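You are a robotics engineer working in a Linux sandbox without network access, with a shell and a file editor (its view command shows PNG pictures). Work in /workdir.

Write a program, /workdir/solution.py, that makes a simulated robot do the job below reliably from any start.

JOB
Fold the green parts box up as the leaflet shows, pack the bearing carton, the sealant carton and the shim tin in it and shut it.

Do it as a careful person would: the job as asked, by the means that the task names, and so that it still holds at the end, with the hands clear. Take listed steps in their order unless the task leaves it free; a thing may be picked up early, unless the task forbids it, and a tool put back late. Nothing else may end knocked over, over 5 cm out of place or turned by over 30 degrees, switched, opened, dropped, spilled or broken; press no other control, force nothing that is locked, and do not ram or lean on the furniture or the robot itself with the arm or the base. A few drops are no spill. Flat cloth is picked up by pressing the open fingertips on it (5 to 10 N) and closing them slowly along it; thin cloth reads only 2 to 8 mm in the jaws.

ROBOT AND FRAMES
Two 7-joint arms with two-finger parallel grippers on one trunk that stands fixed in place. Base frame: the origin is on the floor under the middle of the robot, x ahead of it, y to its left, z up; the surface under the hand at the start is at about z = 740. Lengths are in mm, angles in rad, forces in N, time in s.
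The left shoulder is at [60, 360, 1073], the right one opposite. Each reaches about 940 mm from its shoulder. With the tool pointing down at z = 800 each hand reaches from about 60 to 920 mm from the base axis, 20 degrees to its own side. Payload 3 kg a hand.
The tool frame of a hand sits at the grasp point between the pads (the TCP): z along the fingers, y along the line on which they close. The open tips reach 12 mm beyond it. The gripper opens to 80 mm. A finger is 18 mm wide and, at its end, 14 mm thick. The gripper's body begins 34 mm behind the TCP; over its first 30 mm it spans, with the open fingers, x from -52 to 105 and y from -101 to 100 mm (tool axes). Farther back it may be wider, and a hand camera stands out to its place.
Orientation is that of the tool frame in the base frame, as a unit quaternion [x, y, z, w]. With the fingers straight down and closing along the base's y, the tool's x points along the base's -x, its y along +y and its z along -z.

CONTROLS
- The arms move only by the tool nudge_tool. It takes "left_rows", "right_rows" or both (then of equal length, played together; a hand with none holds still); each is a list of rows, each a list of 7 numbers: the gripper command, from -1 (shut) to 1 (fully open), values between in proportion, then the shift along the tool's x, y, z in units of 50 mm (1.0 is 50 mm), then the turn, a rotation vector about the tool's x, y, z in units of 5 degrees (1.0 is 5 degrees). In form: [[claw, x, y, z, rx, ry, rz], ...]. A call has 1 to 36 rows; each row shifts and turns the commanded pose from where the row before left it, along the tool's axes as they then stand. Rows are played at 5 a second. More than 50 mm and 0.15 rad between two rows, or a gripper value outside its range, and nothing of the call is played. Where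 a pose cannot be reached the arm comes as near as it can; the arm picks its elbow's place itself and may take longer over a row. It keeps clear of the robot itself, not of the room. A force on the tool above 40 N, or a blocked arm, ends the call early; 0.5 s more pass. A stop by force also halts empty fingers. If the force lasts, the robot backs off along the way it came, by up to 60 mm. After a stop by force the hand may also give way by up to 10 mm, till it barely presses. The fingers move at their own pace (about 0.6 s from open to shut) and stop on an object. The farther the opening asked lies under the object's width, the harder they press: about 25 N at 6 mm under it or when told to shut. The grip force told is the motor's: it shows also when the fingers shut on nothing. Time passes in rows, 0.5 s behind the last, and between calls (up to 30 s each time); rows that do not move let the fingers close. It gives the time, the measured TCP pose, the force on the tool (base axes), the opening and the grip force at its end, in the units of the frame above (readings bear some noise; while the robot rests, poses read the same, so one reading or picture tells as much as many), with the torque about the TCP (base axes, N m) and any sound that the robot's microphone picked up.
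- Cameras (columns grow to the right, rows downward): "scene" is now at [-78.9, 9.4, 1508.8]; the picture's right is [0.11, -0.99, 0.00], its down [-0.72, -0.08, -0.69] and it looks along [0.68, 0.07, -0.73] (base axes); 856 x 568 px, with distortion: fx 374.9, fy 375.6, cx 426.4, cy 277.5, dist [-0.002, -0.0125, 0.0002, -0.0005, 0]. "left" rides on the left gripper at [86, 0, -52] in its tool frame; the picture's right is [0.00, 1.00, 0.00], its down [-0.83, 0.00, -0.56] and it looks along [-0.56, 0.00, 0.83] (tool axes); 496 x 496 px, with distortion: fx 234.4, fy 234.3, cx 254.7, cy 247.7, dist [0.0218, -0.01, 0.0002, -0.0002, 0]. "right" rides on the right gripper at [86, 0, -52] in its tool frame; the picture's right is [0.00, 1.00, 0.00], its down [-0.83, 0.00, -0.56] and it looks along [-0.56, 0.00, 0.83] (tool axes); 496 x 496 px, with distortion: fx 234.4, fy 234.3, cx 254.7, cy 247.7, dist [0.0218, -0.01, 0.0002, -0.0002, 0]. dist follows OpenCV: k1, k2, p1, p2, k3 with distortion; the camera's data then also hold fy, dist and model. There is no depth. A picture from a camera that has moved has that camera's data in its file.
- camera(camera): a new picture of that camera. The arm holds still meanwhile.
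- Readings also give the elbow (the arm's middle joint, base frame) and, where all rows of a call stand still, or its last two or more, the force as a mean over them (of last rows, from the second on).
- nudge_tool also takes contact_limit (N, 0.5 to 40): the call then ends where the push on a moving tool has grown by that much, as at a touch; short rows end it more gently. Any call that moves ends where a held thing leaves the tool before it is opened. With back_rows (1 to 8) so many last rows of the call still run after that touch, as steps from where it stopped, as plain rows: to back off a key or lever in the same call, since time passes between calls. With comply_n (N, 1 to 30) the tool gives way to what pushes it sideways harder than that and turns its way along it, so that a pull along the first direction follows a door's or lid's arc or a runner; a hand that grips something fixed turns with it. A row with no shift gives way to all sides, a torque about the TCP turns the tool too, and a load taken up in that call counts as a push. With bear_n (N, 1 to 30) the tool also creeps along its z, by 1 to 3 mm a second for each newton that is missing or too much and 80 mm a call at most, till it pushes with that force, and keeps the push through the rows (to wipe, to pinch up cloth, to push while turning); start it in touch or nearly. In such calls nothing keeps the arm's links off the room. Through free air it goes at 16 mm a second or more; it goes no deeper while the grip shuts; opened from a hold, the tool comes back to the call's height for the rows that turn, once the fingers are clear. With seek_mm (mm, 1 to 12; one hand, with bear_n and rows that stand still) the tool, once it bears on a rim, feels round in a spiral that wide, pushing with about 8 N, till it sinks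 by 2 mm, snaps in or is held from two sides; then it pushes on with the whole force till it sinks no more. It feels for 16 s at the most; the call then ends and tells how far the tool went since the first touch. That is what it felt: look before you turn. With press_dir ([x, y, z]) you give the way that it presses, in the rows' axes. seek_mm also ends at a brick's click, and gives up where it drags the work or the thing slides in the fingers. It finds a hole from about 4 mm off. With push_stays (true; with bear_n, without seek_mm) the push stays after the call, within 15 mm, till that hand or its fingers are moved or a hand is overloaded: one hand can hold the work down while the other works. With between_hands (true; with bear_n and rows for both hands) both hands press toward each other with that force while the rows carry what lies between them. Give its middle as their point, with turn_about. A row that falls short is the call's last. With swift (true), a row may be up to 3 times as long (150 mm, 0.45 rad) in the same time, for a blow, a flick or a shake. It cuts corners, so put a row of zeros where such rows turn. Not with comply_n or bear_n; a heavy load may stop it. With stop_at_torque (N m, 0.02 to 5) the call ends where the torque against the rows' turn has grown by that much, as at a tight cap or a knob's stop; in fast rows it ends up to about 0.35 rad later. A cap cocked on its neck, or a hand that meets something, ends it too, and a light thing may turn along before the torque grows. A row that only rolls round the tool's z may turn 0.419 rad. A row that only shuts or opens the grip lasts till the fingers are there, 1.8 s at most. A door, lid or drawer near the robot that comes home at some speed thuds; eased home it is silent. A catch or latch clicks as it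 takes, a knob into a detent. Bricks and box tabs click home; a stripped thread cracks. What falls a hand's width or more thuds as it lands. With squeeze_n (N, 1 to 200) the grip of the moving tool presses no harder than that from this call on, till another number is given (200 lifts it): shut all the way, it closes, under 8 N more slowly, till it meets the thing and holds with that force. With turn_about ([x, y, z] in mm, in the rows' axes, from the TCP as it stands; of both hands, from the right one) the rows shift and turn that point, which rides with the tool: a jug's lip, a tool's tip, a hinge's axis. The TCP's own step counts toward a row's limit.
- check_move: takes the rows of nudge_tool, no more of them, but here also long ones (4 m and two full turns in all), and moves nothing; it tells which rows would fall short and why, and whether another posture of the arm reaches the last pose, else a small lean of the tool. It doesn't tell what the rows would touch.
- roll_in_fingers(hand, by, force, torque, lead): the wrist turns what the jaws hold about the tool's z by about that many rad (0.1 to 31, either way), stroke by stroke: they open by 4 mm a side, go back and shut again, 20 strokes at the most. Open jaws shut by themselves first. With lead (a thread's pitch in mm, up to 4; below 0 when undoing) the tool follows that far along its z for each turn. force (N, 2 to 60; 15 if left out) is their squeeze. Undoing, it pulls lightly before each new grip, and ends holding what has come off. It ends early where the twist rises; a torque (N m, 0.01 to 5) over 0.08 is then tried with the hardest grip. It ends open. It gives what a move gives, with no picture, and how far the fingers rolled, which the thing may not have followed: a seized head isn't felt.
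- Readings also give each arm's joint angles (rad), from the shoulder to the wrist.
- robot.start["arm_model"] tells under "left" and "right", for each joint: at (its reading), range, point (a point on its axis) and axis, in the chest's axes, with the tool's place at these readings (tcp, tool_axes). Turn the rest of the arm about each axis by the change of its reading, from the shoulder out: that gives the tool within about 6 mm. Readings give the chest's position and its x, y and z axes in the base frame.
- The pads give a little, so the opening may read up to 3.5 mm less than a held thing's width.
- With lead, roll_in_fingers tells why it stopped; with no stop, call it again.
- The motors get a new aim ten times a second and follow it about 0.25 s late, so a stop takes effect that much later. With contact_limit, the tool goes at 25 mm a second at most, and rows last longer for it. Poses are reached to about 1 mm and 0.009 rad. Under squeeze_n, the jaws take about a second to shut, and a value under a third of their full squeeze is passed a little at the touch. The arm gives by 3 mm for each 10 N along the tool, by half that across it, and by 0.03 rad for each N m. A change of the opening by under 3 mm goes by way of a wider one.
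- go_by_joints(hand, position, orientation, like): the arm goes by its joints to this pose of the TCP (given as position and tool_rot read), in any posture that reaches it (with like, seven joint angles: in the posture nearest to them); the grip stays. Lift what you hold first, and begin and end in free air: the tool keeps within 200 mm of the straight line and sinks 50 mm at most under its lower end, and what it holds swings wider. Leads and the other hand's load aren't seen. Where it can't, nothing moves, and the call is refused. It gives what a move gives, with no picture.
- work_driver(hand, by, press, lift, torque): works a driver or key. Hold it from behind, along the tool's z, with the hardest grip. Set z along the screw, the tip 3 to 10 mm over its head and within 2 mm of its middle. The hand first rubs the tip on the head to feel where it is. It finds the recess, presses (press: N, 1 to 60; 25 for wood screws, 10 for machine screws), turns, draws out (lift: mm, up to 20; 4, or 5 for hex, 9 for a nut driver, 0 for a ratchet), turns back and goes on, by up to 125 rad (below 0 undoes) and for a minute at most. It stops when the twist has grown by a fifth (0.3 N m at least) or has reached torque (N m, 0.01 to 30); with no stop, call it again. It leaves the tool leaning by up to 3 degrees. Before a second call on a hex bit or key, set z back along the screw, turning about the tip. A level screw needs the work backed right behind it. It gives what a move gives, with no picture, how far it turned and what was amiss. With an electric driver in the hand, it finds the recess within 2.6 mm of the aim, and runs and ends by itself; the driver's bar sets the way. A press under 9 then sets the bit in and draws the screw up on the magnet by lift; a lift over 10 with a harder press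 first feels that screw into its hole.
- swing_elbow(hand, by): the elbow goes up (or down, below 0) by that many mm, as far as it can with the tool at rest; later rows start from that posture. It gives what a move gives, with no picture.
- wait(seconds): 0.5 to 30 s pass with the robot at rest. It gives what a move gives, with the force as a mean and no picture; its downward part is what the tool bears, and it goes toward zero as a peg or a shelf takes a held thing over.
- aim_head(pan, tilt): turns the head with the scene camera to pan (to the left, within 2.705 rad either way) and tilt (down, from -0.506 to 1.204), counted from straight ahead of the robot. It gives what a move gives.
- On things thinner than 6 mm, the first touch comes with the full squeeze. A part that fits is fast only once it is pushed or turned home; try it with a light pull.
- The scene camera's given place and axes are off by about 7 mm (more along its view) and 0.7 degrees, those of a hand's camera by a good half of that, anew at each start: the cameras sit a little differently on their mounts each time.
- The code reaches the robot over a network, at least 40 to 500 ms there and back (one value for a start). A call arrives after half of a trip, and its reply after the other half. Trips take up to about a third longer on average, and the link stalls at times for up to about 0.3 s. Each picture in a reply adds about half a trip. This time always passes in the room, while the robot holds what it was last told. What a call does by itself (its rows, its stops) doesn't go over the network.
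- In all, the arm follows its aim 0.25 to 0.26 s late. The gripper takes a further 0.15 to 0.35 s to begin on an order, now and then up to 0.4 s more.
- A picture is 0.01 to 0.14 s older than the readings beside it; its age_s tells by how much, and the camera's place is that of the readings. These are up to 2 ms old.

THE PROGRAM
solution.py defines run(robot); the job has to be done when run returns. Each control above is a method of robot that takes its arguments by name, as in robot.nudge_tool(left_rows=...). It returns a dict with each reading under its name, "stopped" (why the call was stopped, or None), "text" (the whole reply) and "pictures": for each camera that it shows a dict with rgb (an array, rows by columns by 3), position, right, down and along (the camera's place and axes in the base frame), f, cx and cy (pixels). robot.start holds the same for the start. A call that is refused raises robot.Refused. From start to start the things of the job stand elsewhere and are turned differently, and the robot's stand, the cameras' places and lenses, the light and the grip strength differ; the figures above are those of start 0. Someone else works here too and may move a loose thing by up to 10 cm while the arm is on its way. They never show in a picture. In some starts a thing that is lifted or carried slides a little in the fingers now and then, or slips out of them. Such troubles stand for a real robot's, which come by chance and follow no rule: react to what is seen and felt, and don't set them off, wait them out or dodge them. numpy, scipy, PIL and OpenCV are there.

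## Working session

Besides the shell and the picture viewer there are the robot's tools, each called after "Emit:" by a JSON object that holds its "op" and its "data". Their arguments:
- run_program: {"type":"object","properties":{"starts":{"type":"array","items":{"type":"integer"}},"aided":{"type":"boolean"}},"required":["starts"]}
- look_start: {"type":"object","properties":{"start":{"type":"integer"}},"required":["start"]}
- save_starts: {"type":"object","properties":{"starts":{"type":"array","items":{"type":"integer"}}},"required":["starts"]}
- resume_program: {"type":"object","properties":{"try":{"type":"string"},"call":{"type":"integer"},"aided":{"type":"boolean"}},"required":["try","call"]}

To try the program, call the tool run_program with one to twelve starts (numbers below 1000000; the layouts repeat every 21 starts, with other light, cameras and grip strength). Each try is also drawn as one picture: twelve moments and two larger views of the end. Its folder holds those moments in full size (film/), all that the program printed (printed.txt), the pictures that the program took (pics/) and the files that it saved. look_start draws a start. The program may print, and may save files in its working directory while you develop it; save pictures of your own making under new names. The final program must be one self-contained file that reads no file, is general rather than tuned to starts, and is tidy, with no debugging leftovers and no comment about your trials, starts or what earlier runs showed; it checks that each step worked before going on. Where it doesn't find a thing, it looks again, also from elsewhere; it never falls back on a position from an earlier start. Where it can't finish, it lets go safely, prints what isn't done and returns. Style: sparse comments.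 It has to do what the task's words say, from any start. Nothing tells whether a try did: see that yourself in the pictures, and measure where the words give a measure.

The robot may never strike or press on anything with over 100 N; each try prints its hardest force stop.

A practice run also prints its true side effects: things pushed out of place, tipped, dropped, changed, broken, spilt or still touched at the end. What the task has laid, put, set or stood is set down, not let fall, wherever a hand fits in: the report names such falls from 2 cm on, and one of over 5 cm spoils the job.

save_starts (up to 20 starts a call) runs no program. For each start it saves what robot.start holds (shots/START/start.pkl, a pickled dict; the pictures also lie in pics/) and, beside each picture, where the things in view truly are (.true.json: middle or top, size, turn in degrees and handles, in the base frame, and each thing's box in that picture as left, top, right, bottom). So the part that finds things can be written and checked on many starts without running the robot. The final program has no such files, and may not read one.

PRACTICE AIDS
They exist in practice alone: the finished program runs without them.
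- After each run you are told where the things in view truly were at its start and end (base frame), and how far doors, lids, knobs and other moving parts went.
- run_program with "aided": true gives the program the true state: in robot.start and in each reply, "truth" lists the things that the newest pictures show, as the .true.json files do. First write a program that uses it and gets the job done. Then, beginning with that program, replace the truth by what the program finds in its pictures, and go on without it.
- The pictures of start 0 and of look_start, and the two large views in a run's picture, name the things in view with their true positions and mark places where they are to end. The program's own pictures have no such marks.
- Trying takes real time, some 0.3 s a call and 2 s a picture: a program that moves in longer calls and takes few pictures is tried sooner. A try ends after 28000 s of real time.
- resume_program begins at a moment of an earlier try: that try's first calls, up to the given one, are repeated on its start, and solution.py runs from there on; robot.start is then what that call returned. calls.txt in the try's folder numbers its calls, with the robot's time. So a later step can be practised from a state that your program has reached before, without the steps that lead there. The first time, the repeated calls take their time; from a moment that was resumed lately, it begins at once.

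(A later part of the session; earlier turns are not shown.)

```bash
cd /workdir && cat src/b_see.py
```

```text
def mirrored(half):
    return half + [(-u, v) for u, v in half[::-1]]


def cut_pattern():
    """The flat blank. For each panel: its parent, a point on its crease, the way it runs from there, its outline."""
    panels = {
        'floor': (None, (0, 0), (0, 1), mirrored([(91.5, -96.5), (91.5, 96.5)])),
        'front': ('floor', (0, -96.5), (0, -1), mirrored([(92.5, -96.5), (92.5, -149.5)])),
        'top': ('front', (0, -149.5), (0, -1), mirrored([(88.5, -149.5), (88.5, -156.2)])),
        'inner': ('top', (0, -156.2), (0, -1), mirrored([(88.5, -156.2), (88.5, -206.8), (66, -206.8), (66, -210.1), (34, -210.1), (34, -206.8)])),
        'back': ('floor', (0, 96.5), (0, 1), mirrored([(92.5, 96.5), (92.5, 149.6)])),
        'lid': ('back', (0, 149.6), (0, 1), mirrored([(87.4, 149.6), (87.4, 332.5)])),
        'flap': ('lid', (0, 332.5), (0, 1), mirrored([(82, 332.5), (70, 377)])),
    }
    for su in (-1, 1):
        panels['side', su] = ('floor', (su * 91.5, 0), (su, 0), [(su * u, v) for u, v in ((91.5, -93), (144.5, -93), (144.5, 93), (91.5, 93))])
        wing = (87.4, 156), (102.4, 161), (117.4, 178), (131.4, 206), (131.4, 308), (87.4, 325)
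        panels['wing', su] = ('lid', (su * 87.4, 0), (su, 0), [(su * u, v) for u, v in wing])
        for sv in (-1, 1):
            ear = (95, 93), (143, 93), (143, 134), (133, 152), (95, 152)
            panels['ear', su, sv] = (('side', su), (0, sv * 93), (0, sv), [(su * u, sv * v) for u, v in ear])
    return panels


class Card:
    """The blank as hinged panels. A state is x, y, yaw and then each crease's angle."""
    PANELS = cut_pattern()
    NAMES = list(PANELS)

    def __init__(self):
        self.planes, samples = [], []
        for k, (_, crease, way, outline) in enumerate(self.PANELS.values()):
            outline = np.array(outline, float)
            self.planes.append(ConvexHull(outline).equations)
            sense = np.sign(cv2.contourArea(outline.astype(np.float32), True))
            for a, b in zip(outline, np.roll(outline, -1, axis=0)):
                length = np.linalg.norm(b - a)
                along = (b - a) / length
                out = sense * vec(along[1], -along[0])
                for t in np.linspace(2.5, length - 2.5, int(length / 5)) * (length > 10):
                    p = a + t * along
                    samples += [(k, (*p, z), (*along, 0), (*out, 0), (0, 0, z - 1.5), not self.covers(p + 0.5 * out)) for z in (0, 3)] if length > 10 else []
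        self.panel, self.point, self.along, self.out, self.face, self.cut = map(np.array, zip(*samples))

    def covers(self, p):
        return any(cv2.pointPolygonTest(np.float32(outline), tuple(p), False) > 0 for *_, outline in self.PANELS.values())

    def place(self, state):
        Rs, ts = [turn(UP, state[2]).as_matrix()], [vec(*state[:2], TABLE)]
        for (parent, crease, way, _), angle in zip(list(self.PANELS.values())[1:], state[3:]):
            k, R, pivot = self.NAMES.index(parent), turn((way[1], -way[0], 0), angle).as_matrix(), vec(*crease, 1.5)
            Rs.append(Rs[k] @ R)
            ts.append(ts[k] + Rs[k] @ (pivot - R @ pivot))
        return np.array(Rs), np.array(ts)

    def points(self, state, pick, offset=0):
        Rs, ts = self.place(state)
        return np.einsum('nij,nj->ni', Rs[self.panel[pick]], self.point[pick] + offset) + ts[self.panel[pick]]

    def visible(self, state, view, pick, anywhere=False):
        """Those of the picked rim points at which the camera should see the green end."""
        Rs, ts = self.place(state)
        eyes = np.einsum('kji,kj->ki', Rs, view.position - ts)
        sight = eyes[self.panel[pick]] - self.point[pick]
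        span = np.linalg.norm(sight, axis=1)
        facing = (sight * self.face[pick]).sum(axis=1) > 0.1 * span
        cut_shows = self.cut[pick] & (3 * view.picture['f'] * (sight * self.out[pick]).sum(axis=1) > 0.8 * span ** 2)
        pick, cut_shows = pick[facing], cut_shows[facing]

        def met(offset, nearest):
            P, hits = self.points(state, pick, offset), np.zeros(len(pick), bool)
            for k, (R, t, eye, planes) in enumerate(zip(Rs, ts, eyes, self.planes)):
                Q = (P - t) @ R
                share = (1.5 - Q[:, 2]) / (eye[2] - Q[:, 2] + 1e-9)
                hit = Q[:, :2] + share[:, None] * (eye[:2] - Q[:, :2])
                hits |= (self.panel[pick] != k) & (share > nearest) & (share < 1) & ((hit @ planes[:, :2].T + planes[:, 2]).max(axis=1) < 1.5)
            return hits
        out = self.out[pick]
        bare = ~met(3.5 * out, -np.inf) | (cut_shows & ~met(2 * out - self.face[pick], -0.002))
        return pick[bare & ~met(0, 0.002) & (anywhere | view.shows(self.points(state, pick)))]


class View:
    def __init__(self, camera, picture, mount):
        self.camera, self.picture, self.mount = camera, picture, mount
        self.position = vec(*picture['position'])
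        self.axes = np.array([picture[k] for k in ('right', 'down', 'along')], float)
        self.rgb = cv2.GaussianBlur(np.float32(picture['rgb']), (0, 0), 0.7)
        r, g, b = cv2.split(self.rgb)
        self.green = np.clip(np.minimum((g - r) / (g + r + 12), 0.1 + 2 * (g - b) / (g + b + 12)) / 0.2, 0, 1)

    @cached_property
    def colours(self):
        """Soft masks by hue, measured against the bench's wood so that light and colour cast drop out."""
        r, g, b = cv2.split(np.log(self.rgb + 8))
        warm, yellow = r - g, g - b
        wood = (warm > 0.02) & (warm < 0.45) & (yellow > 0.15) & (yellow < 0.7)
        warm0, yellow0, light0 = [np.median(c[wood]) for c in (warm, yellow, g)] if wood.mean() > 0.02 else (0.15, 0.33, 5)
        warm, yellow, light = warm - warm0, yellow - yellow0, g - light0

        def over(*terms):
            return np.clip(0.5 + 6 * np.minimum.reduce(terms), 0, 1)
        return {'orange': over(warm - 0.25, yellow - 0.02), 'red': over(warm - 0.25, -yellow - 0.05),
                'blue': over(-warm - 0.25, -yellow - 0.45), 'white': over(-yellow - 0.45 * yellow0, 0.3 - np.abs(warm + warm0), light + 0.5),
                'wood': over(0.2 - np.abs(warm), yellow + 0.45 * yellow0, 0.35 - yellow, light + 1.1)}

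    def rays(self, P):
        c = Rot.from_rotvec(np.radians(self.mount[3:])).apply((P - self.position) @ self.axes.T - self.mount[:3])
        return np.clip(c[:, :2] / np.maximum(c[:, 2:], 1e-3), -2, 2)

    def pixels(self, P):
        pic, (x, y) = self.picture, self.rays(P).T
        k1, k2, p1, p2, k3 = pic.get('dist', (0,) * 5)
        r = x * x + y * y
        s = 1 + r * (k1 + r * (k2 + r * k3))
        return np.stack([pic['f'] * (x * s + 2 * p1 * x * y + p2 * (r + 2 * x * x)) + pic['cx'],
                         pic.get('fy', pic['f']) * (y * s + p1 * (r + 2 * y * y) + 2 * p2 * x * y) + pic['cy']], axis=1)

    def shows(self, P):
        """Within the picture and, for a hand's camera, not behind the open fingers."""
        (x, y), q = self.rays(P).T, self.pixels(P)
        inside = (q > 4).all(axis=1) & (q < vec(*self.green.shape[::-1]) - 5).all(axis=1) & (np.hypot(x, y) < 1.5)
        return inside & ((self.camera == 'scene') | (y < 0.24) | ((np.abs(x) < 0.25 + 0.3 * y) & (y < 0.88)))

    def sample(self, image, q):
        return map_coordinates(image, [q[..., 1], q[..., 0]], order=1, mode='nearest')

    def border(self, q, normal, window):
        """How far along each normal the green ends (pixels); nan where it doesn't within the window."""
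        steps = np.arange(-window - 2, window + 2.1, 0.5)
        line = q[:, None] + steps[:, None] * normal[:, None]
        green, tint = self.sample(self.green, line), self.sample(self.rgb[..., 1] - self.rgb[..., 0], line)
        drop = (tint[:, :-2] - tint[:, 2:])[:, 3:-3]
        ends = (green[:, :-8] > 0.6) & (np.minimum(green[:, 6:-2], green[:, 8:]) < 0.4)
        ends &= (drop >= np.roll(drop, 1, axis=1)) & (drop >= np.roll(drop, -1, axis=1)) & (drop > 1.5)
        ends[:, [0, -1]] = False
        i, rows = np.argmin(np.where(ends, np.abs(steps[4:-4]), np.inf), axis=1), np.arange(len(q))
        a, b, c = drop[rows, i - 1], drop[rows, i], drop[rows, (i + 1) % drop.shape[1]]
        return np.where(ends[rows, i], steps[4:-4][i] + 0.25 * (a - c) / np.minimum(a - 2 * b + c, -1e-6), np.nan)


class BoxFinder:
    """Fits the hinged panels to the rims of the green in the pictures."""

    def __init__(self):
        self.card = Card()
        self.state = np.zeros(2 + len(Card.NAMES))

    def index(self, name):
        return 2 + Card.NAMES.index(name)

    def __getitem__(self, name):
        return self.state[self.index(name)]

    def __setitem__(self, name, angle):
        self.state[self.index(name)] = angle

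    def match(self, state, view, window, pick=None):
        card = self.card
        pick = card.visible(state, view, np.arange(len(card.cut)) if pick is None else pick)
        q = view.pixels(card.points(state, pick))
        along = view.pixels(card.points(state, pick, card.along[pick])) - q
        normal = np.stack([along[:, 1], -along[:, 0]], axis=1) / np.linalg.norm(along, axis=1, keepdims=True)
        normal *= np.sign(((view.pixels(card.points(state, pick, card.out[pick])) - q) * normal).sum(axis=1, keepdims=True))
        return pick, q, normal, view.border(q, normal, window)

    def search(self, views, reach, step, spin, turn_step):
        """Try a grid of places and turns for the one with green just inside the rims and none just outside."""
        card, state = self.card, self.state
        centre = Frame(*state[:3]).point(0, 85)
        shifts = np.array([(x, y, 0) for x, y in product(np.arange(-reach, reach + 1, step), repeat=2)], float)
        spins = np.arange(-spin, spin + 0.1, turn_step)
        score = np.zeros((len(spins), len(shifts)))
        for view in views:
            pick = card.visible(state, view, np.arange(len(card.cut)), anywhere=True)[::3]
            for sign, (i, angle) in product((1, -1), enumerate(spins)):
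                P = turn(UP, angle).apply(card.points(state, pick, -sign * (step * 0.7 + 2) * card.out[pick]) - centre) + centre
                q = view.pixels((P + shifts[:, None]).reshape(-1, 3))
                score[i] += sign * view.sample(view.green, q).reshape(len(shifts), -1).sum(axis=1)
        i, j = np.unravel_index(score.argmax(), score.shape)
        state[:2] = (centre + shifts[j] + turn(UP, spins[i]).apply(Frame(*state[:3]).origin - centre))[:2]
        state[2] += spins[i]

    def swing(self, views, name, angles):
        """Set a crease to that of the angles at which most of the rim beyond it is seen."""
        card, k = self.card, self.index(name)
        state = self.state.copy()
        state[k] += 10
        rim = np.flatnonzero(np.linalg.norm(card.points(state, slice(None)) - card.points(self.state, slice(None)), axis=1) > 1.5)
        scores = []
        for state[k] in angles:
            scores.append(sum(np.nansum(1 - (self.match(state, v, 3, rim)[3] / 3.5) ** 2) for v in views))
        self.state[k] = angles[int(np.argmax(scores))]

    def refine(self, views, windows=(7, 4, 3, 2), mounts=()):
        """Least squares on the state, and on the cameras' mounts if these are given."""
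        n = len(self.state)
        x = np.concatenate([self.state, *mounts])
        prior = np.concatenate([self.state, np.zeros(len(x) - n)])
        spread = np.array([50, 50, 20] + [4 if abs(a) > 0.5 else 0.01 for a in self.state[3:]] + [3, 3, 3, 0.4, 0.4, 0.4] * len(mounts))
        for window in windows:
            matches = []
            for view in views:
                pick, q, normal, off = self.match(x[:n], view, window)
                ok = np.isfinite(off)
                matches.append((view, pick[ok], q[ok] + off[ok, None] * normal[ok], normal[ok]))

            def errors(x):
                for mount, values in zip(mounts, x[n:].reshape(-1, 6)):
                    mount[:] = values
                P = self.card.points(x[:n], slice(None))
                return np.concatenate([((v.pixels(P[pick]) - q) * normal).sum(axis=1) for v, pick, q, normal in matches] + [(x - prior) / spread])
            x = least_squares(errors, x, loss='cauchy', f_scale=window / 4, x_scale=spread, max_nfev=6).x
            errors(x)
        self.state = x[:n]
        seen = np.concatenate([np.abs(self.match(self.state, view, 2)[3]) < 1.4 for view in views])
        return seen.mean() if len(seen) > 40 else 0


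THINGS = {'sealant carton': ((115, 32, 21), 'orange'), 'bearing carton': ((52, 52, 19), 'blue'), 'shim tin': ((53, 53, 19), 'red')}
BENCH = np.stack(np.meshgrid(np.arange(440, 1100, 4.0), np.arange(-520, 760, 4.0), [TABLE], indexing='ij'), axis=-1)[:, :, 0]


def from_above(view, image, height=0):
    """The image laid onto a level plane over the bench; nan where the view doesn't reach."""
    P = BENCH.reshape(-1, 3) + height * UP
    return np.where(view.shows(P), view.sample(image, view.pixels(P)), np.nan).reshape(BENCH.shape[:2])


def outline(name, margin, n=28):
    """Points round a thing's top; for the tin, round its label."""
    ring = np.stack([cosd(np.arange(n) * 360 / n), sind(np.arange(n) * 360 / n)], axis=1)
    if name == 'shim tin':
        return ring * (22 + margin)
    return ring / np.abs(ring).max(axis=1, keepdims=True) * (vec(*THINGS[name][0][:2]) / 2 + margin)


def likeness(view, name, poses, floor, margin):
    """How well the thing's colours fill its top and end at its rim, for each (x, y, yaw); 1 at best."""
    (_, _, height), colour = THINGS[name]
    own = view.colours[colour]
    body = own if name == 'shim tin' else np.maximum(own, view.colours['white'])
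    c, s = cosd(poses[:, 2:]), sind(poses[:, 2:])

    def read(image, points, z):
        x, y = poses[:, :1] + c * points[:, 0] - s * points[:, 1], poses[:, 1:2] + s * points[:, 0] + c * points[:, 1]
        P = np.stack([x, y, np.full_like(x, TABLE + floor + z)], axis=-1).reshape(-1, 3)
        return np.where(view.shows(P), view.sample(image, view.pixels(P)), 0.4 * (image is body)).reshape(x.shape)
    inner, outer = outline(name, -margin), outline(name, margin)
    beyond = np.minimum(read(body, outer, 0), read(body, outer, height))
    tint = read(own, np.concatenate([inner * 0.5, inner * 0.85]), height).mean(axis=1)
    return (read(body, inner, height).mean(axis=1) - beyond.mean(axis=1)) * np.minimum(tint / 0.25, 1)


def find_thing(view, name, floor=0):
    """(likeness, x, y, yaw) of the best match for the thing in this view."""
    (length, width, height), colour = THINGS[name]
    mask = cv2.morphologyEx(np.uint8(from_above(view, view.colours[colour], floor + height) > 0.5), cv2.MORPH_CLOSE, np.ones((3, 3)))
    _, _, stats, centres = cv2.connectedComponentsWithStats(mask)
    yaws = [0] if name == 'shim tin' else np.arange(0, 90 if length == width else 180, 9)
    found = [(0, 0, 0, 0)]
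    for area, centre in zip(stats[1:, 4] * 16, centres[1:]):
        if 0.15 < area / (length * width) < 3:
            x, y = BENCH[0, 0, :2] + 4 * centre[::-1]
            poses = np.array(list(product(x + np.arange(-24, 25, 4), y + np.arange(-24, 25, 4), yaws)))
            best = poses[likeness(view, name, poses, floor, 4).argmax()]
            poses = best + np.array(list(product(np.arange(-4, 5), np.arange(-4, 5), np.arange(-7.5, 8, 1.5) * (len(yaws) > 1))))
            fine, wide = likeness(view, name, poses, floor, 2), likeness(view, name, poses, floor, 3.5)
            found.append((wide.max(), *np.average(poses, axis=0, weights=np.exp(40 * (fine + wide - (fine + wide).max())))))
    return max(found)


def room_map(views, box):
    """How far each spot of the bench is from anything big and white or green that isn't the blank: the leaflets."""
    maps = np.array([from_above(v, np.maximum(v.colours['white'], v.green)) for v in views])
    solid = np.nansum(maps, axis=0) > 0.5 * np.maximum(np.isfinite(maps).sum(axis=0), 1)
    u, v, _ = box.local(BENCH.reshape(-1, 3)).T
    solid &= ((np.abs(u) > 160) | (v < -225) | (v > 392)).reshape(solid.shape) & (BENCH[..., 0] > 800)
    return 4 * cv2.distanceTransform(1 - cv2.morphologyEx(np.uint8(solid), cv2.MORPH_OPEN, np.ones((7, 7))), cv2.DIST_L2, 3)


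class Eyes:
    def __init__(self, robot):
        self.robot = robot
        self.mounts = {camera: np.zeros(6) for camera in (*HANDS, 'scene')}

    def views(self, *cameras):
        return [View(c, self.robot.camera(camera=c)['pictures'][c], self.mounts[c]) for c in cameras]
```

```bash
cd /workdir && cat src/c_fold.py
```

```text
FINGER = np.array([(x, y * max(14, 14 - (z + 7) * 2 / 3), z) for x in (-9, 9) for y in (-1, 1) for z in np.arange(TIP, -26, -2)])
BLANK_PLACE = Frame(640, 130, -2)
TRAY_PLACE = Frame(640, -35, -3)


class Pusher:
    """Poses of the shut fingers at a crease: r is measured outward from it, z up from the table."""

    def __init__(self, origin, out, along, R, drift=0):
        self.origin, self.out, self.along, self.R, self.drift = origin, out, along, R, drift

    def pose(self, r, z, roll=15, skew=0, corner=1):
        Q = turn(np.cross(UP, self.along), roll) * turn(np.cross(self.along, self.out), skew)
        side = corner * 14 * self.along
        return self.origin + r * self.out + z * UP + side - Q.apply(side - 9 * self.out - TIP * UP), Q * self.R, 0

    def on_flap(self, length, angle):
        r = length - 10
        if angle < 75:
            p, R, _ = self.pose(length * cosd(angle) - 2, length * sind(angle) - 12)
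        else:
            p, R, _ = self.pose(r * cosd(angle), 1.5 + r * sind(angle) - 1.5 * cosd(angle))
        return p + np.interp(angle, [55, 90], [0, self.drift]) * self.along, R, 0


def arc(start, end, step=7):
    return np.linspace(start, end, int(abs(end - start) / step) + 2)[1:]


def between(a, b, t):
    return Frame(*(a.origin + t * (b.origin - a.origin))[:2], a.yaw + t * (b.yaw - a.yaw))


class Folder:
    """Sees and folds the box."""

    def __init__(self, arms, eyes):
        self.arms, self.eyes = arms, eyes
        self.fit = BoxFinder()

    @property
    def box(self):
        return Frame(*self.fit.state[:3])

    def find_blank(self):
        """Find the flat blank, and calibrate both hand cameras on it from three sides. Returns those views."""
        arms, eyes, fit = self.arms, self.eyes, self.fit
        for attempt in range(3):
            if attempt:
                arms.fly({h: (vec(500, s * (200 + 120 * attempt), 1040), attitude(0), 80) for h, s in zip(HANDS, (1, -1))})
            for mount in eyes.mounts.values():
                mount[:] = 0
            views = eyes.views('scene', *HANDS)
            fit.state[:3] = 700, 200, 0
            fit.search(views, 260 + 60 * attempt, 20, 42 + 24 * attempt, 6)
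            fit.search(views, 18, 6, 6, 2)
            lid, front = np.minimum(self.box.point(-20, 240), (660, 560, TABLE)), np.minimum(self.box.point(-20, -150), (660, 80, TABLE))
            views = []
            for yaw, height in ((0, 230), (80, 160), (150, 200)):
                arms.fly({'left': (lid + height * UP, attitude(-yaw), 80), 'right': (front + height * UP, attitude(yaw), 80)}, slack=40)
                views += eyes.views(*HANDS)
            fit.search(views, 18, 6, 6, 2)
            if fit.refine(views, (16, 11, 7, 4, 3, 2, 2), [eyes.mounts[h] for h in HANDS]) > 0.7:
                return views
        raise Trouble('the flat box was not found')

    def look(self, *creases):
        """Measure the box's place and angles; the named creases may have turned far."""
        fit, tall = self.fit, self.fit['back'] > 0.5 or 'back' in creases
        known = fit.state.copy()
        for attempt in range(3):
            fit.state = known.copy()
            for hand, v in (('right', -110), ('left', 200 if tall else 240)):
                u, z = (-140, 290) if tall else (-20, 220)
                p = drawn_in(hand, self.box.point(u + 20 * attempt, v, z + 35 * attempt))
                self.arms.fly({hand: (p, self.box.tool(0), 80)}, z - 30, 40)
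            views = self.eyes.views(*HANDS)
            if attempt:
                fit.search(views + self.eyes.views('scene'), 140, 14, 30, 5)
            for _ in range(2):
                fit.search(views, 24, 6, 10, 2)
                for name in creases:
                    fit.swing(views, name, np.arange(-20 if name[0] == 'ear' else 0, 125, 3 if name in ('back', 'lid', 'front') else 5))
                quality = fit.refine(views)
                if quality > 0.85:
                    break
            if quality > 0.6:
                return
        raise Trouble('the box is no longer seen as it should be')

    def back_off(self):
        arms = self.arms
        for hand in HANDS:
            if arms.width[hand] < 1.5 < arms.opening(hand):
                arms.grip(hand, 40)
            arms.shift(hand, max(TABLE + 130 - arms.aim[hand][0][2], 20) * UP, free=True)

    def achieve(self, what, done, act, *creases, tries=4):
        """Act and look, till it is done."""
        for _ in range(tries):
            if done():
                return
            try:
                act()
            except Miss:
                self.back_off()
            self.look(*creases)
        if not done():
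            raise Trouble(what + ' did not work')

    def near(self, place, distance, spin):
        return np.linalg.norm(self.box.origin - place.origin) < distance and abs(self.box.yaw - place.yaw) < spin

    def hold(self, hand, u, v, R, force=28, draw=0.1):
        """Pin the card to the table with the fingertips."""
        arms, drop = self.arms, tip_drop(R)
        arms.fly({hand: (self.box.point(u, v, drop + 12), R, 0)})
        p = self.box.point(u, v, drop + 3)
        arms.go(hand, p, R, step=4.5)
        # The arm gives outward under load; drawing it in cancels that.
        path = [(p + draw * force * inward(hand, p) * min(i / 4, 1), R) for i in range(9)]
        arms.play({hand: path}, press=-UP, bear_n=force, push_stays=True)
        if arms.force(hand)[2] < force / 2:
            raise Miss

    def let_go(self, hand):
        p, R = self.arms.aim[hand]
        self.arms.play({hand: [(p + 15 * UP, R), (p + 95 * UP, R)]}, free=True)

    def prise(self, hand, pusher, length, height, force):
        """Lift a flat flap by its edge: one corner of the fingertip starts it, the other steps under."""
        arms = self.arms
        arms.fly({hand: pusher.pose(length + 7, 8, 0, 5, -1)})
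        arms.play({hand: [pusher.pose(length + 6, 2, 0, 5, -1)]}, step=3, free=True)
        arms.play({hand: [pusher.pose(length + 5, 0, 0, 5, -1), pusher.pose(length, 0, 0, 5, -1)]}, step=2.5)

        def reach(z):
            return np.sqrt(length ** 2 - z ** 2)
        path = [pusher.pose(length, 0, 0, 5, -1)] * 6
        path += [pusher.pose(reach(z), z, np.degrees(np.arcsin(z / 28)), 5, -1) for z in np.linspace(0, 7.2, 7)[1:]]
        path += [pusher.pose(reach(7.2), 7.2, 15, skew, -1) for skew in (2.5, 0)]
        path += [pusher.pose(reach(7.2), 0, 15, skew) for skew in (-2.5, -5)]
        path += [pusher.pose(reach(z), z - 7.2, 15, -5) for z in np.linspace(9, height, 16)]
        self.bear_along(hand, pusher, path, force)

    def heave(self, hand, pusher, length, start, end, force, under=1.5):
        """Take a flap that stands a little off the table further up, with the finger well under its edge."""
        arms = self.arms
        clear = (arms.aim[hand][0] - pusher.pose(length + 4, 0)[0]) @ pusher.out
        arms.play({hand: [(arms.aim[hand][0] - min(clear, 0) * pusher.out, arms.aim[hand][1])]}, step=8, free=True)
        arms.play({hand: [pusher.pose(length + 4, under + 4), pusher.pose(length + 2, under)]}, step=8, free=True)
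        path = [pusher.pose(length * cosd(a), under + length * (sind(a) - sind(start))) for a in np.linspace(start, end, 20)]
        arms.play({hand: path[:1]}, step=2)
        self.bear_along(hand, pusher, path[:1] * 6 + path[1:], force)

    def bear_along(self, hand, pusher, path, force):
        self.arms.play({hand: path}, press=-pusher.out, bear_n=force)
        if (path[-1][0] - self.arms.pose(hand)[0]) @ pusher.out > 32:
            raise Miss

    def lift_flap(self, hand, pusher, length, angle):
        """Bring a flap up to about 55 degrees, or the finger to one that stands so already."""
        if angle < 9:
            self.prise(hand, pusher, length, 0.66 * length, 8.5)
        else:
            self.arms.fly({hand: pusher.pose(length + 6, 20)})
        if angle < 42:
            self.heave(hand, pusher, length, max(angle - 3, 14), 55, 6.8)

    def fold_flap(self, hand, pusher, length, angle, top):
        """Card springs back to about 0.6 of its bend, so the flap is held well past upright for a while."""
        arms = self.arms
        self.lift_flap(hand, pusher, length, angle)
        arms.play({hand: [pusher.on_flap(length, a) for a in arc(56, top)]}, step=12)
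        arms.wait(7)
        arms.play({hand: [pusher.on_flap(length, a) for a in arc(top, 75, 10)] + [pusher.on_flap(length, 50)]})
        arms.shift(hand, 55 * UP, free=True)

    def carry(self):
        """Take the blank by its two ends and slide it to where both hands reach all of it."""
        arms, box, goal = self.arms, self.box, BLANK_PLACE

        def ends(box, gap, z):
            goals = {}
            for hand, u, v, yaw in (('left', 40, 386 + gap, -90), ('right', -40, -219 - gap, 90)):
                R = box.tool(yaw, -15)
                goals[hand] = (box.point(u, v, z + tip_drop(R)), R, 0)
            return goals
        arms.fly(ends(box, 9, 10))
        arms.play({h: [g] for h, g in ends(box, 9, 2).items()}, step=4, free=True)
        arms.play({h: [ends(box, 7, 0.2)[h], ends(box, -2.5, 0.2)[h]] for h in HANDS}, step=3)
        n = int(np.linalg.norm(goal.origin - box.origin) / 12 + abs(goal.yaw - box.yaw) / 2) + 2
        arms.must({h: [ends(between(box, goal, t), -2.5, 0.2)[h] for t in np.linspace(0, 1, n)[1:]] for h in HANDS})
        arms.play({h: [ends(goal, 5, 0.5)[h]] for h in HANDS}, step=3)
        self.fit.state[:3] = *goal.origin[:2], goal.yaw
        arms.play({h: [ends(goal, 8, 95)[h]] for h in HANDS}, free=True)

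    def place_blank(self):
        self.achieve('sliding the blank into reach', lambda: self.near(BLANK_PLACE, 25, 9), self.carry)

    def fold_side(self, su):
        self.place_blank()
        box, fit = self.box, self.fit
        hand, other = HANDS if su > 0 else HANDS[::-1]
        R = box.tool(-180 if su > 0 else 0)
        self.arms.fly({hand: (box.point(su * 160, su * 60, 110), R, 0)})
        if su > 0:
            self.hold(other, -30, -48, box.tool(0, 0, -20))
        else:
            self.hold(other, 30, 42, box.tool(-180, 14, 17), draw=0.16)
        self.fold_flap(hand, Pusher(box.point(su * 91.5, su * 25), box.way(su, 0), box.way(0, su), R, 20), 53, fit['side', su], 163)
        fit['side', su], fit['ear', su, 1], fit['ear', su, -1] = 87, -14, -14
        self.let_go(other)

    def fold_ear(self, hand, su, sv, top):
        box, arms = self.box, self.arms
        R = box.tool(0, 0, sv * 20)
        hull = (box.R.inv() * R).apply(FINGER)

        def at(angle, height, spare=0):
            finger = hull[hull[:, 2] + tip_drop(R) + min(height, 18) < 54]
            swing = turn(UP, su * sv * angle)
            out = swing.apply([su, 0, 0])
            p = vec(su * 91.5, sv * 93, height + tip_drop(R)) + 42 * swing.apply([0, sv, 0])
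            return box.point(*(p + (1.5 + spare - (finger @ out).min()) * out)), R, 0
        arms.fly({hand: at(-15, 14, 22)})
        arms.play({hand: [at(a, np.interp(a, [20, 100], [14, 18])) for a in arc(-15, top, 10)]}, contact_limit=10)
        arms.wait(4)
        path = [at(a, np.interp(a, [110, top], [14, 18])) for a in arc(top, 60, 10)]
        if sv < 0:
            # Bending the ear draws the side wall outward, so that is nudged upright again.
            path += [(box.point(su * u, v, 18 + tip_drop(R)), R) for u, v in ((114, -122), (114, -76), (103, -76), (99, -76), (99, -76), (110, -76))]
        arms.play({hand: path + [(path[-1][0] + 75 * UP, R)]}, step=14, free=True)
        self.fit['ear', su, sv] = 84

    def fold_ears(self, sv):
        self.place_blank()
        box = self.box
        hand, other = HANDS if sv > 0 else HANDS[::-1]
        self.arms.fly({hand: (box.point(0, sv * 150, 120), box.tool(0, 0, sv * 20), 0)})
        self.hold(other, 0, -180 if sv > 0 else 135, box.tool(sv * 90, 0, -sv * 10), 24)
        for su in (1, -1):
            if self.fit['ear', su, sv] < 72:
                self.fold_ear(hand, su, sv, 146)
        self.let_go(other)

    def raise_front(self):
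        box, arms, fit = self.box, self.arms, self.fit
        arms.fly({'right': (box.point(0, -230, 110), box.tool(90), 0)})
        self.hold('left', 0, 50, box.tool(0), 22)
        pusher = Pusher(box.point(0, -96.5), box.way(0, -1), box.way(-1, 0), box.tool(90))
        if fit['front'] < 9:
            self.prise('right', pusher, 111, 72, 4)
        self.heave('right', pusher, 111, 13, 55, 3.5, 6)
        arms.play({'right': [pusher.pose(110 * cosd(a) - 1.5, 110 * sind(a) - 20) for a in arc(56, 102, 5)]})
        arms.play({'right': [pusher.pose(110 * cosd(a), 110 * sind(a) - 20) for a in arc(100, 45, 8)] + [pusher.pose(105, 100)]})
        fit['front'], fit['top'], fit['inner'] = 40, 17, 6
        self.let_go('left')

    def roll_front(self):
        """One finger rolls the inner wall over the ears; then the jaws close both walls and the palm presses the tabs home."""
        box, arms, fit = self.box, self.arms, self.fit

        def at(s, z, w=64):
            """The inner finger's pad stands s inside the front crease, its tip z over the table."""
            return box.point(0, -96.5 + s - w / 2, z + TIP), box.tool(0), w
        if fit['front'] < 80:
            arms.fly({'right': at(-110, 100)})
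            self.hold('left', 0, 125, box.tool(-90, 0, 12), 24)
            path = [at(-105, 60)] + [at(108 * cosd(180 - a) - 16, 108 * sind(a) - 14) for a in arc(50, 90, 8)]
            path += [at(4 + 42 * cosd(a) - 14, 57 + 42 * sind(a)) for a in arc(80, 35, 10)]
            arms.must({'right': path}, step=12)
            arms.must({'right': [at(33, 72), at(39, 64), at(42, 56), at(43, 48), at(42, 40), at(38, 31), at(35, 27)]}, step=8)
            self.let_go('left')
        else:
            arms.fly({'right': at(35, 27)})
        for w, z in ((44, 24), (28, 22), (14, 18)):
            arms.play({'right': [at(3.5 + w / 2, z, w)] * 2})
            arms.grip('right', w)
        for z, squeeze in ((17, 8), (19, 16), (22, 200)):
            arms.go('right', at(3.5, z, 0)[0])
            if arms.grip('right', 0, squeeze) < 11:
                break
        arms.grip('right', 0, 8)
        arms.go('right', at(3.5, 9, 0)[0], step=3)
        clicks = arms.clicks
        for force in (20, 30, 34, 35.5, 35.5, 35.5):
            arms.lean_on('right', force)
            arms.wait(0.5 if force < 32 else 3)
            if arms.clicks >= clicks + 2 and force > 35:
                break
        self.locked = arms.clicks > clicks
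        fit['front'], fit['top'], fit['inner'] = 90, 78, 101
        arms.go('right', at(3.5, 14, 0)[0], step=4)
        self.release_front(60)

    def release_front(self, width):
        self.arms.grip('right', width)
        self.arms.shift('right', 90 * UP, free=True)

    def drag(self):
        """Pull the tray by its front wall till the lid lies in reach of both hands."""
        box, arms, goal = self.box, self.arms, TRAY_PLACE
        arms.fly({'right': (box.point(0, -93, 75 + TIP), box.tool(0), 36)})
        arms.must({'right': [(box.point(0, -93, 22 + TIP), box.tool(0))]}, step=12, contact_limit=12)
        if not 6 < arms.grip('right', 0) < 13:
            raise Miss
        arms.must({'right': [(goal.point(0, -93, 22 + TIP), goal.tool(0))]}, step=15)
        self.fit.state[:3] = *goal.origin[:2], goal.yaw
        self.release_front(44)

    def place_tray(self, distance=18):
        self.achieve('pulling the tray into reach', lambda: self.near(TRAY_PLACE, distance, 5.5), self.drag)

    def fold_wing(self, su):
        self.place_tray()
        box, angle = self.box, self.fit['wing', su]
        R = box.tool(-180 if su > 0 else 0)
        self.arms.fly({'left': (box.point(su * 160, 330, 110), R, 0)})
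        if su > 0:
            self.hold('right', -45, 235, box.tool(0, -10, -20))
        else:
            self.hold('right', 30, 232, box.tool(180, 0, -22))
        self.fold_flap('left', Pusher(box.point(su * 87.4, 275), box.way(su, 0), box.way(0, 1), R, 10), 44, angle, 158 if angle < 70 else 163)
        self.fit['wing', su] = 90
        self.let_go('right')

    def fold_tuck(self):
        """The flap is bent no further than needed: its spring is what holds the lid shut."""
        self.place_tray()
        box, arms = self.box, self.arms
        arms.fly({'left': (box.point(0, 400, 110), box.tool(-90), 0)})
        self.hold('right', 0, 200, box.tool(0, 0, -20))
        pusher = Pusher(box.point(0, 332.5), box.way(0, 1), box.way(1, 0), box.tool(-90))
        self.lift_flap('left', pusher, 44.5, self.fit['flap'])
        R = box.tool(-90, 0, 12)

        def at(a):
            return box.point(0, 332.5 + 34 * cosd(a) + 1.5 * sind(a), 1.5 + 34 * sind(a)) - R.apply([-9, 0, TIP]), R, 0
        arms.play({'left': [pusher.on_flap(44.5, 68)] + [at(a) for a in arc(72, 112)]}, step=12)
        arms.wait(4)
        arms.play({'left': [at(a) for a in arc(112, 40, 10)]})
        arms.shift('left', 70 * UP, free=True)
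        self.fit['flap'] = 65
        self.let_go('right')

    def hold_tray(self):
        """Press the tray down with the right palm across both side walls."""
        arms, R = self.arms, self.box.tool(90, 0, -15)
        p = self.box.point(0, -62, 54.5) - R.apply([20, 0, -34])
        arms.fly({'right': (p + 14 * UP, R, 0)})
        arms.go('right', p + 3 * UP, step=3)
        arms.stay('right', 9, press=-UP, bear_n=24, push_stays=True)

    def raise_back(self):
        """Lift the lid by its flap, kept taut so that the back wall's crease gives and not the lid's; then push it upright."""
        box, arms, fit = self.box, self.arms, self.fit
        start, bend = fit['back'], fit['flap'] + 4

        def pinch(angle, flap, r=30, behind=0):
            span = np.interp(angle, [0, 25, 70], [236, 235.5, 234.5])
            way = vec(0, 96.5, 1.5) + span * vec(0, cosd(angle), sind(angle)) + r * vec(0, cosd(angle + flap), sind(angle + flap))
            R = box.tool(0, 0, 90 - angle - flap)
            return box.point(*way) - R.apply([0, behind, 0]), R

        def prop(angle, lean=None):
            """The farther pad of the open hand stands behind the lid's end."""
            wall, R = min(angle - 9, 90), box.tool(0, 0, np.interp(angle, [62, 100], [0, 15]) if lean is None else lean)
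            end = box.point(0, 98 + 53.1 * cosd(wall) + 183 * cosd(angle), 1.5 + 53.1 * sind(wall) + 183 * sind(angle))
            return end - R.apply([0, 38, np.interp(angle, [35, 70], [6, 1])]), R, 76
        arms.fly({'left': (*pinch(start, bend, 75), 32)}, 95 + 4 * start)
        self.hold_tray()
        arms.play({'left': [pinch(start, bend)]}, step=10)
        if not 0.8 < arms.grip('left', 0) < 7:
            raise Miss
        arms.play({'left': [pinch(a, np.interp(a, [0, 56], [bend, 58])) for a in arc(start, 56, 4)]})
        arms.grip('left', 20)
        arms.play({'left': [(*pinch(56, 58, 24, w / 2 - 1.5), w) for w in (34, 48, 62, 76, 76, 76)]})
        SHOW(self, '  open', 'left')
        arms.play({'left': [prop(60, -20), prop(62)]}, step=8)
        SHOW(self, '  prop', 'left')
        arms.play({'left': [prop(a) for a in arc(62, 104, 4)]}, contact_limit=10)
        arms.wait(8)
        SHOW(self, '  up', 'left')
        arms.play({'left': [prop(a) for a in arc(104, 40, 3)]}, free=True)
        SHOW(self, '  down', 'left')
        p, R = arms.aim['left']
        arms.play({'left': [(p + box.way(0, 25, -8), R), (p + box.way(0, 25, 90), R)]}, step=10, free=True)
        fit['back'], fit['lid'] = 45, 2
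        self.let_go('right')

    def fold(self):
        """Steps 2 to 7 of the leaflet."""
        fit, self.locked = self.fit, False
        self.place_blank()
        for su in (-1, 1):
            self.achieve('folding a side up', lambda: fit['side', su] > 80, lambda: self.fold_side(su), ('side', su))
        for sv in (1, -1):
            self.achieve('folding the ears in', lambda: min(fit['ear', su, sv] for su in (-1, 1)) >= 72, lambda: self.fold_ears(sv),
                         ('ear', -1, sv), ('ear', 1, sv))
        self.achieve('raising the front wall', lambda: fit['front'] > 28, self.raise_front, 'front')
        self.achieve('locking the front wall', lambda: fit['front'] > 83 and self.locked, self.roll_front, 'front', 'top', 'inner')
        for su in (-1, 1):
            self.achieve('folding a wing up', lambda: fit['wing', su] > 85, lambda: self.fold_wing(su), ('wing', su))
        self.achieve('folding the flap up', lambda: fit['flap'] > 52, self.fold_tuck, 'flap')
        self.achieve('raising the back wall', lambda: fit['back'] > 27, self.raise_back, 'back', 'lid')

    def lid_pose(self, angle, reach):
        """The open left hand with its nearer finger on the lid, reach from the crease; angle 0 is flat open, 180 shut."""
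        wall = min(angle - 6, 90)
        R = self.box.tool(0, 0, np.interp(angle, [45, 90], [35, 25]))
        normal = self.box.way(0, sind(angle), -cosd(angle))
        p = self.box.point(0, 96.5 + 53.1 * cosd(wall) + reach * cosd(angle), 1.5 + 53.1 * sind(wall) + reach * sind(angle))
        p = p + 1.5 * normal - R.apply([0, -54, TIP])
        return p + max(0, -R.apply([0, 14, 0]) @ normal) * normal, R, 80

    def shut_lid(self):
        """The left hand swings the lid over and ends with a finger behind the back wall; the right tucks the flap in."""
        box, arms, fit = self.box, self.arms, self.fit

        def lid(gap):
            return self.lid_pose(180 - gap, min(172, 82.5 / cosd(min(gap, 89))))

        def flap(gap, angle, r):
            R = box.tool(90, 0, -25)
            hinge = vec(0, 96.5 - 183 * cosd(gap), 54.6 + 183 * sind(gap))
            p = hinge + r * vec(0, -cosd(gap - angle), sind(gap - angle)) + 1.5 * vec(0, sind(gap - angle), cosd(gap - angle))
            return box.point(*p) - R.apply([-9, 0, TIP]), R, 0
        start = max(fit['back'] + fit['lid'] - 12, 25)
        arms.fly({'right': (box.point(0, -185, 110), box.tool(90, 0, -25), 0)})
        arms.fly({'left': self.lid_pose(start, 235)}, 280)
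        arms.play({'left': [self.lid_pose(start, 172)] + [lid(gap) for gap in arc(180 - start, 80, 5)]}, step=15)
        SHOW(self, '  80', 'left')
        last = 80
        for gap in (58, 46, 34, 18):
            arms.play({'left': [lid(g) for g in arc(last, gap, 2)]}, contact_limit=8)
            SHOW(self, '  %d' % gap, 'right')
            last = gap
        arms.play({'right': [flap(18, a, 32) for a in arc(35, 104, 6)]}, contact_limit=10)
        SHOW(self, '  flap', 'right')
        gaps = arc(18, 11, 1)
        arms.play({'left': [lid(g) for g in gaps], 'right': [flap(g, 104, np.interp(g, [11, 18], [20, 32])) for g in gaps]})
        SHOW(self, '  in', 'right')
        arms.shift('right', box.way(0, -25, 30))
        SHOW(self, '  free', 'right')
        arms.play({'left': [lid(g) for g in arc(11, -3, 1)]}, contact_limit=12)
        SHOW(self, '  shut', 'right')
        arms.wait(10)
        arms.shift('left', box.way(0, 20, 80))
        SHOW(self, '  off', 'right')
        fit['back'], fit['lid'], fit['flap'] = 90, 88, 90

    def shut(self):
        self.achieve('shutting the lid', lambda: self.fit['back'] + self.fit['lid'] > 175, self.shut_lid, 'lid', tries=1)
```

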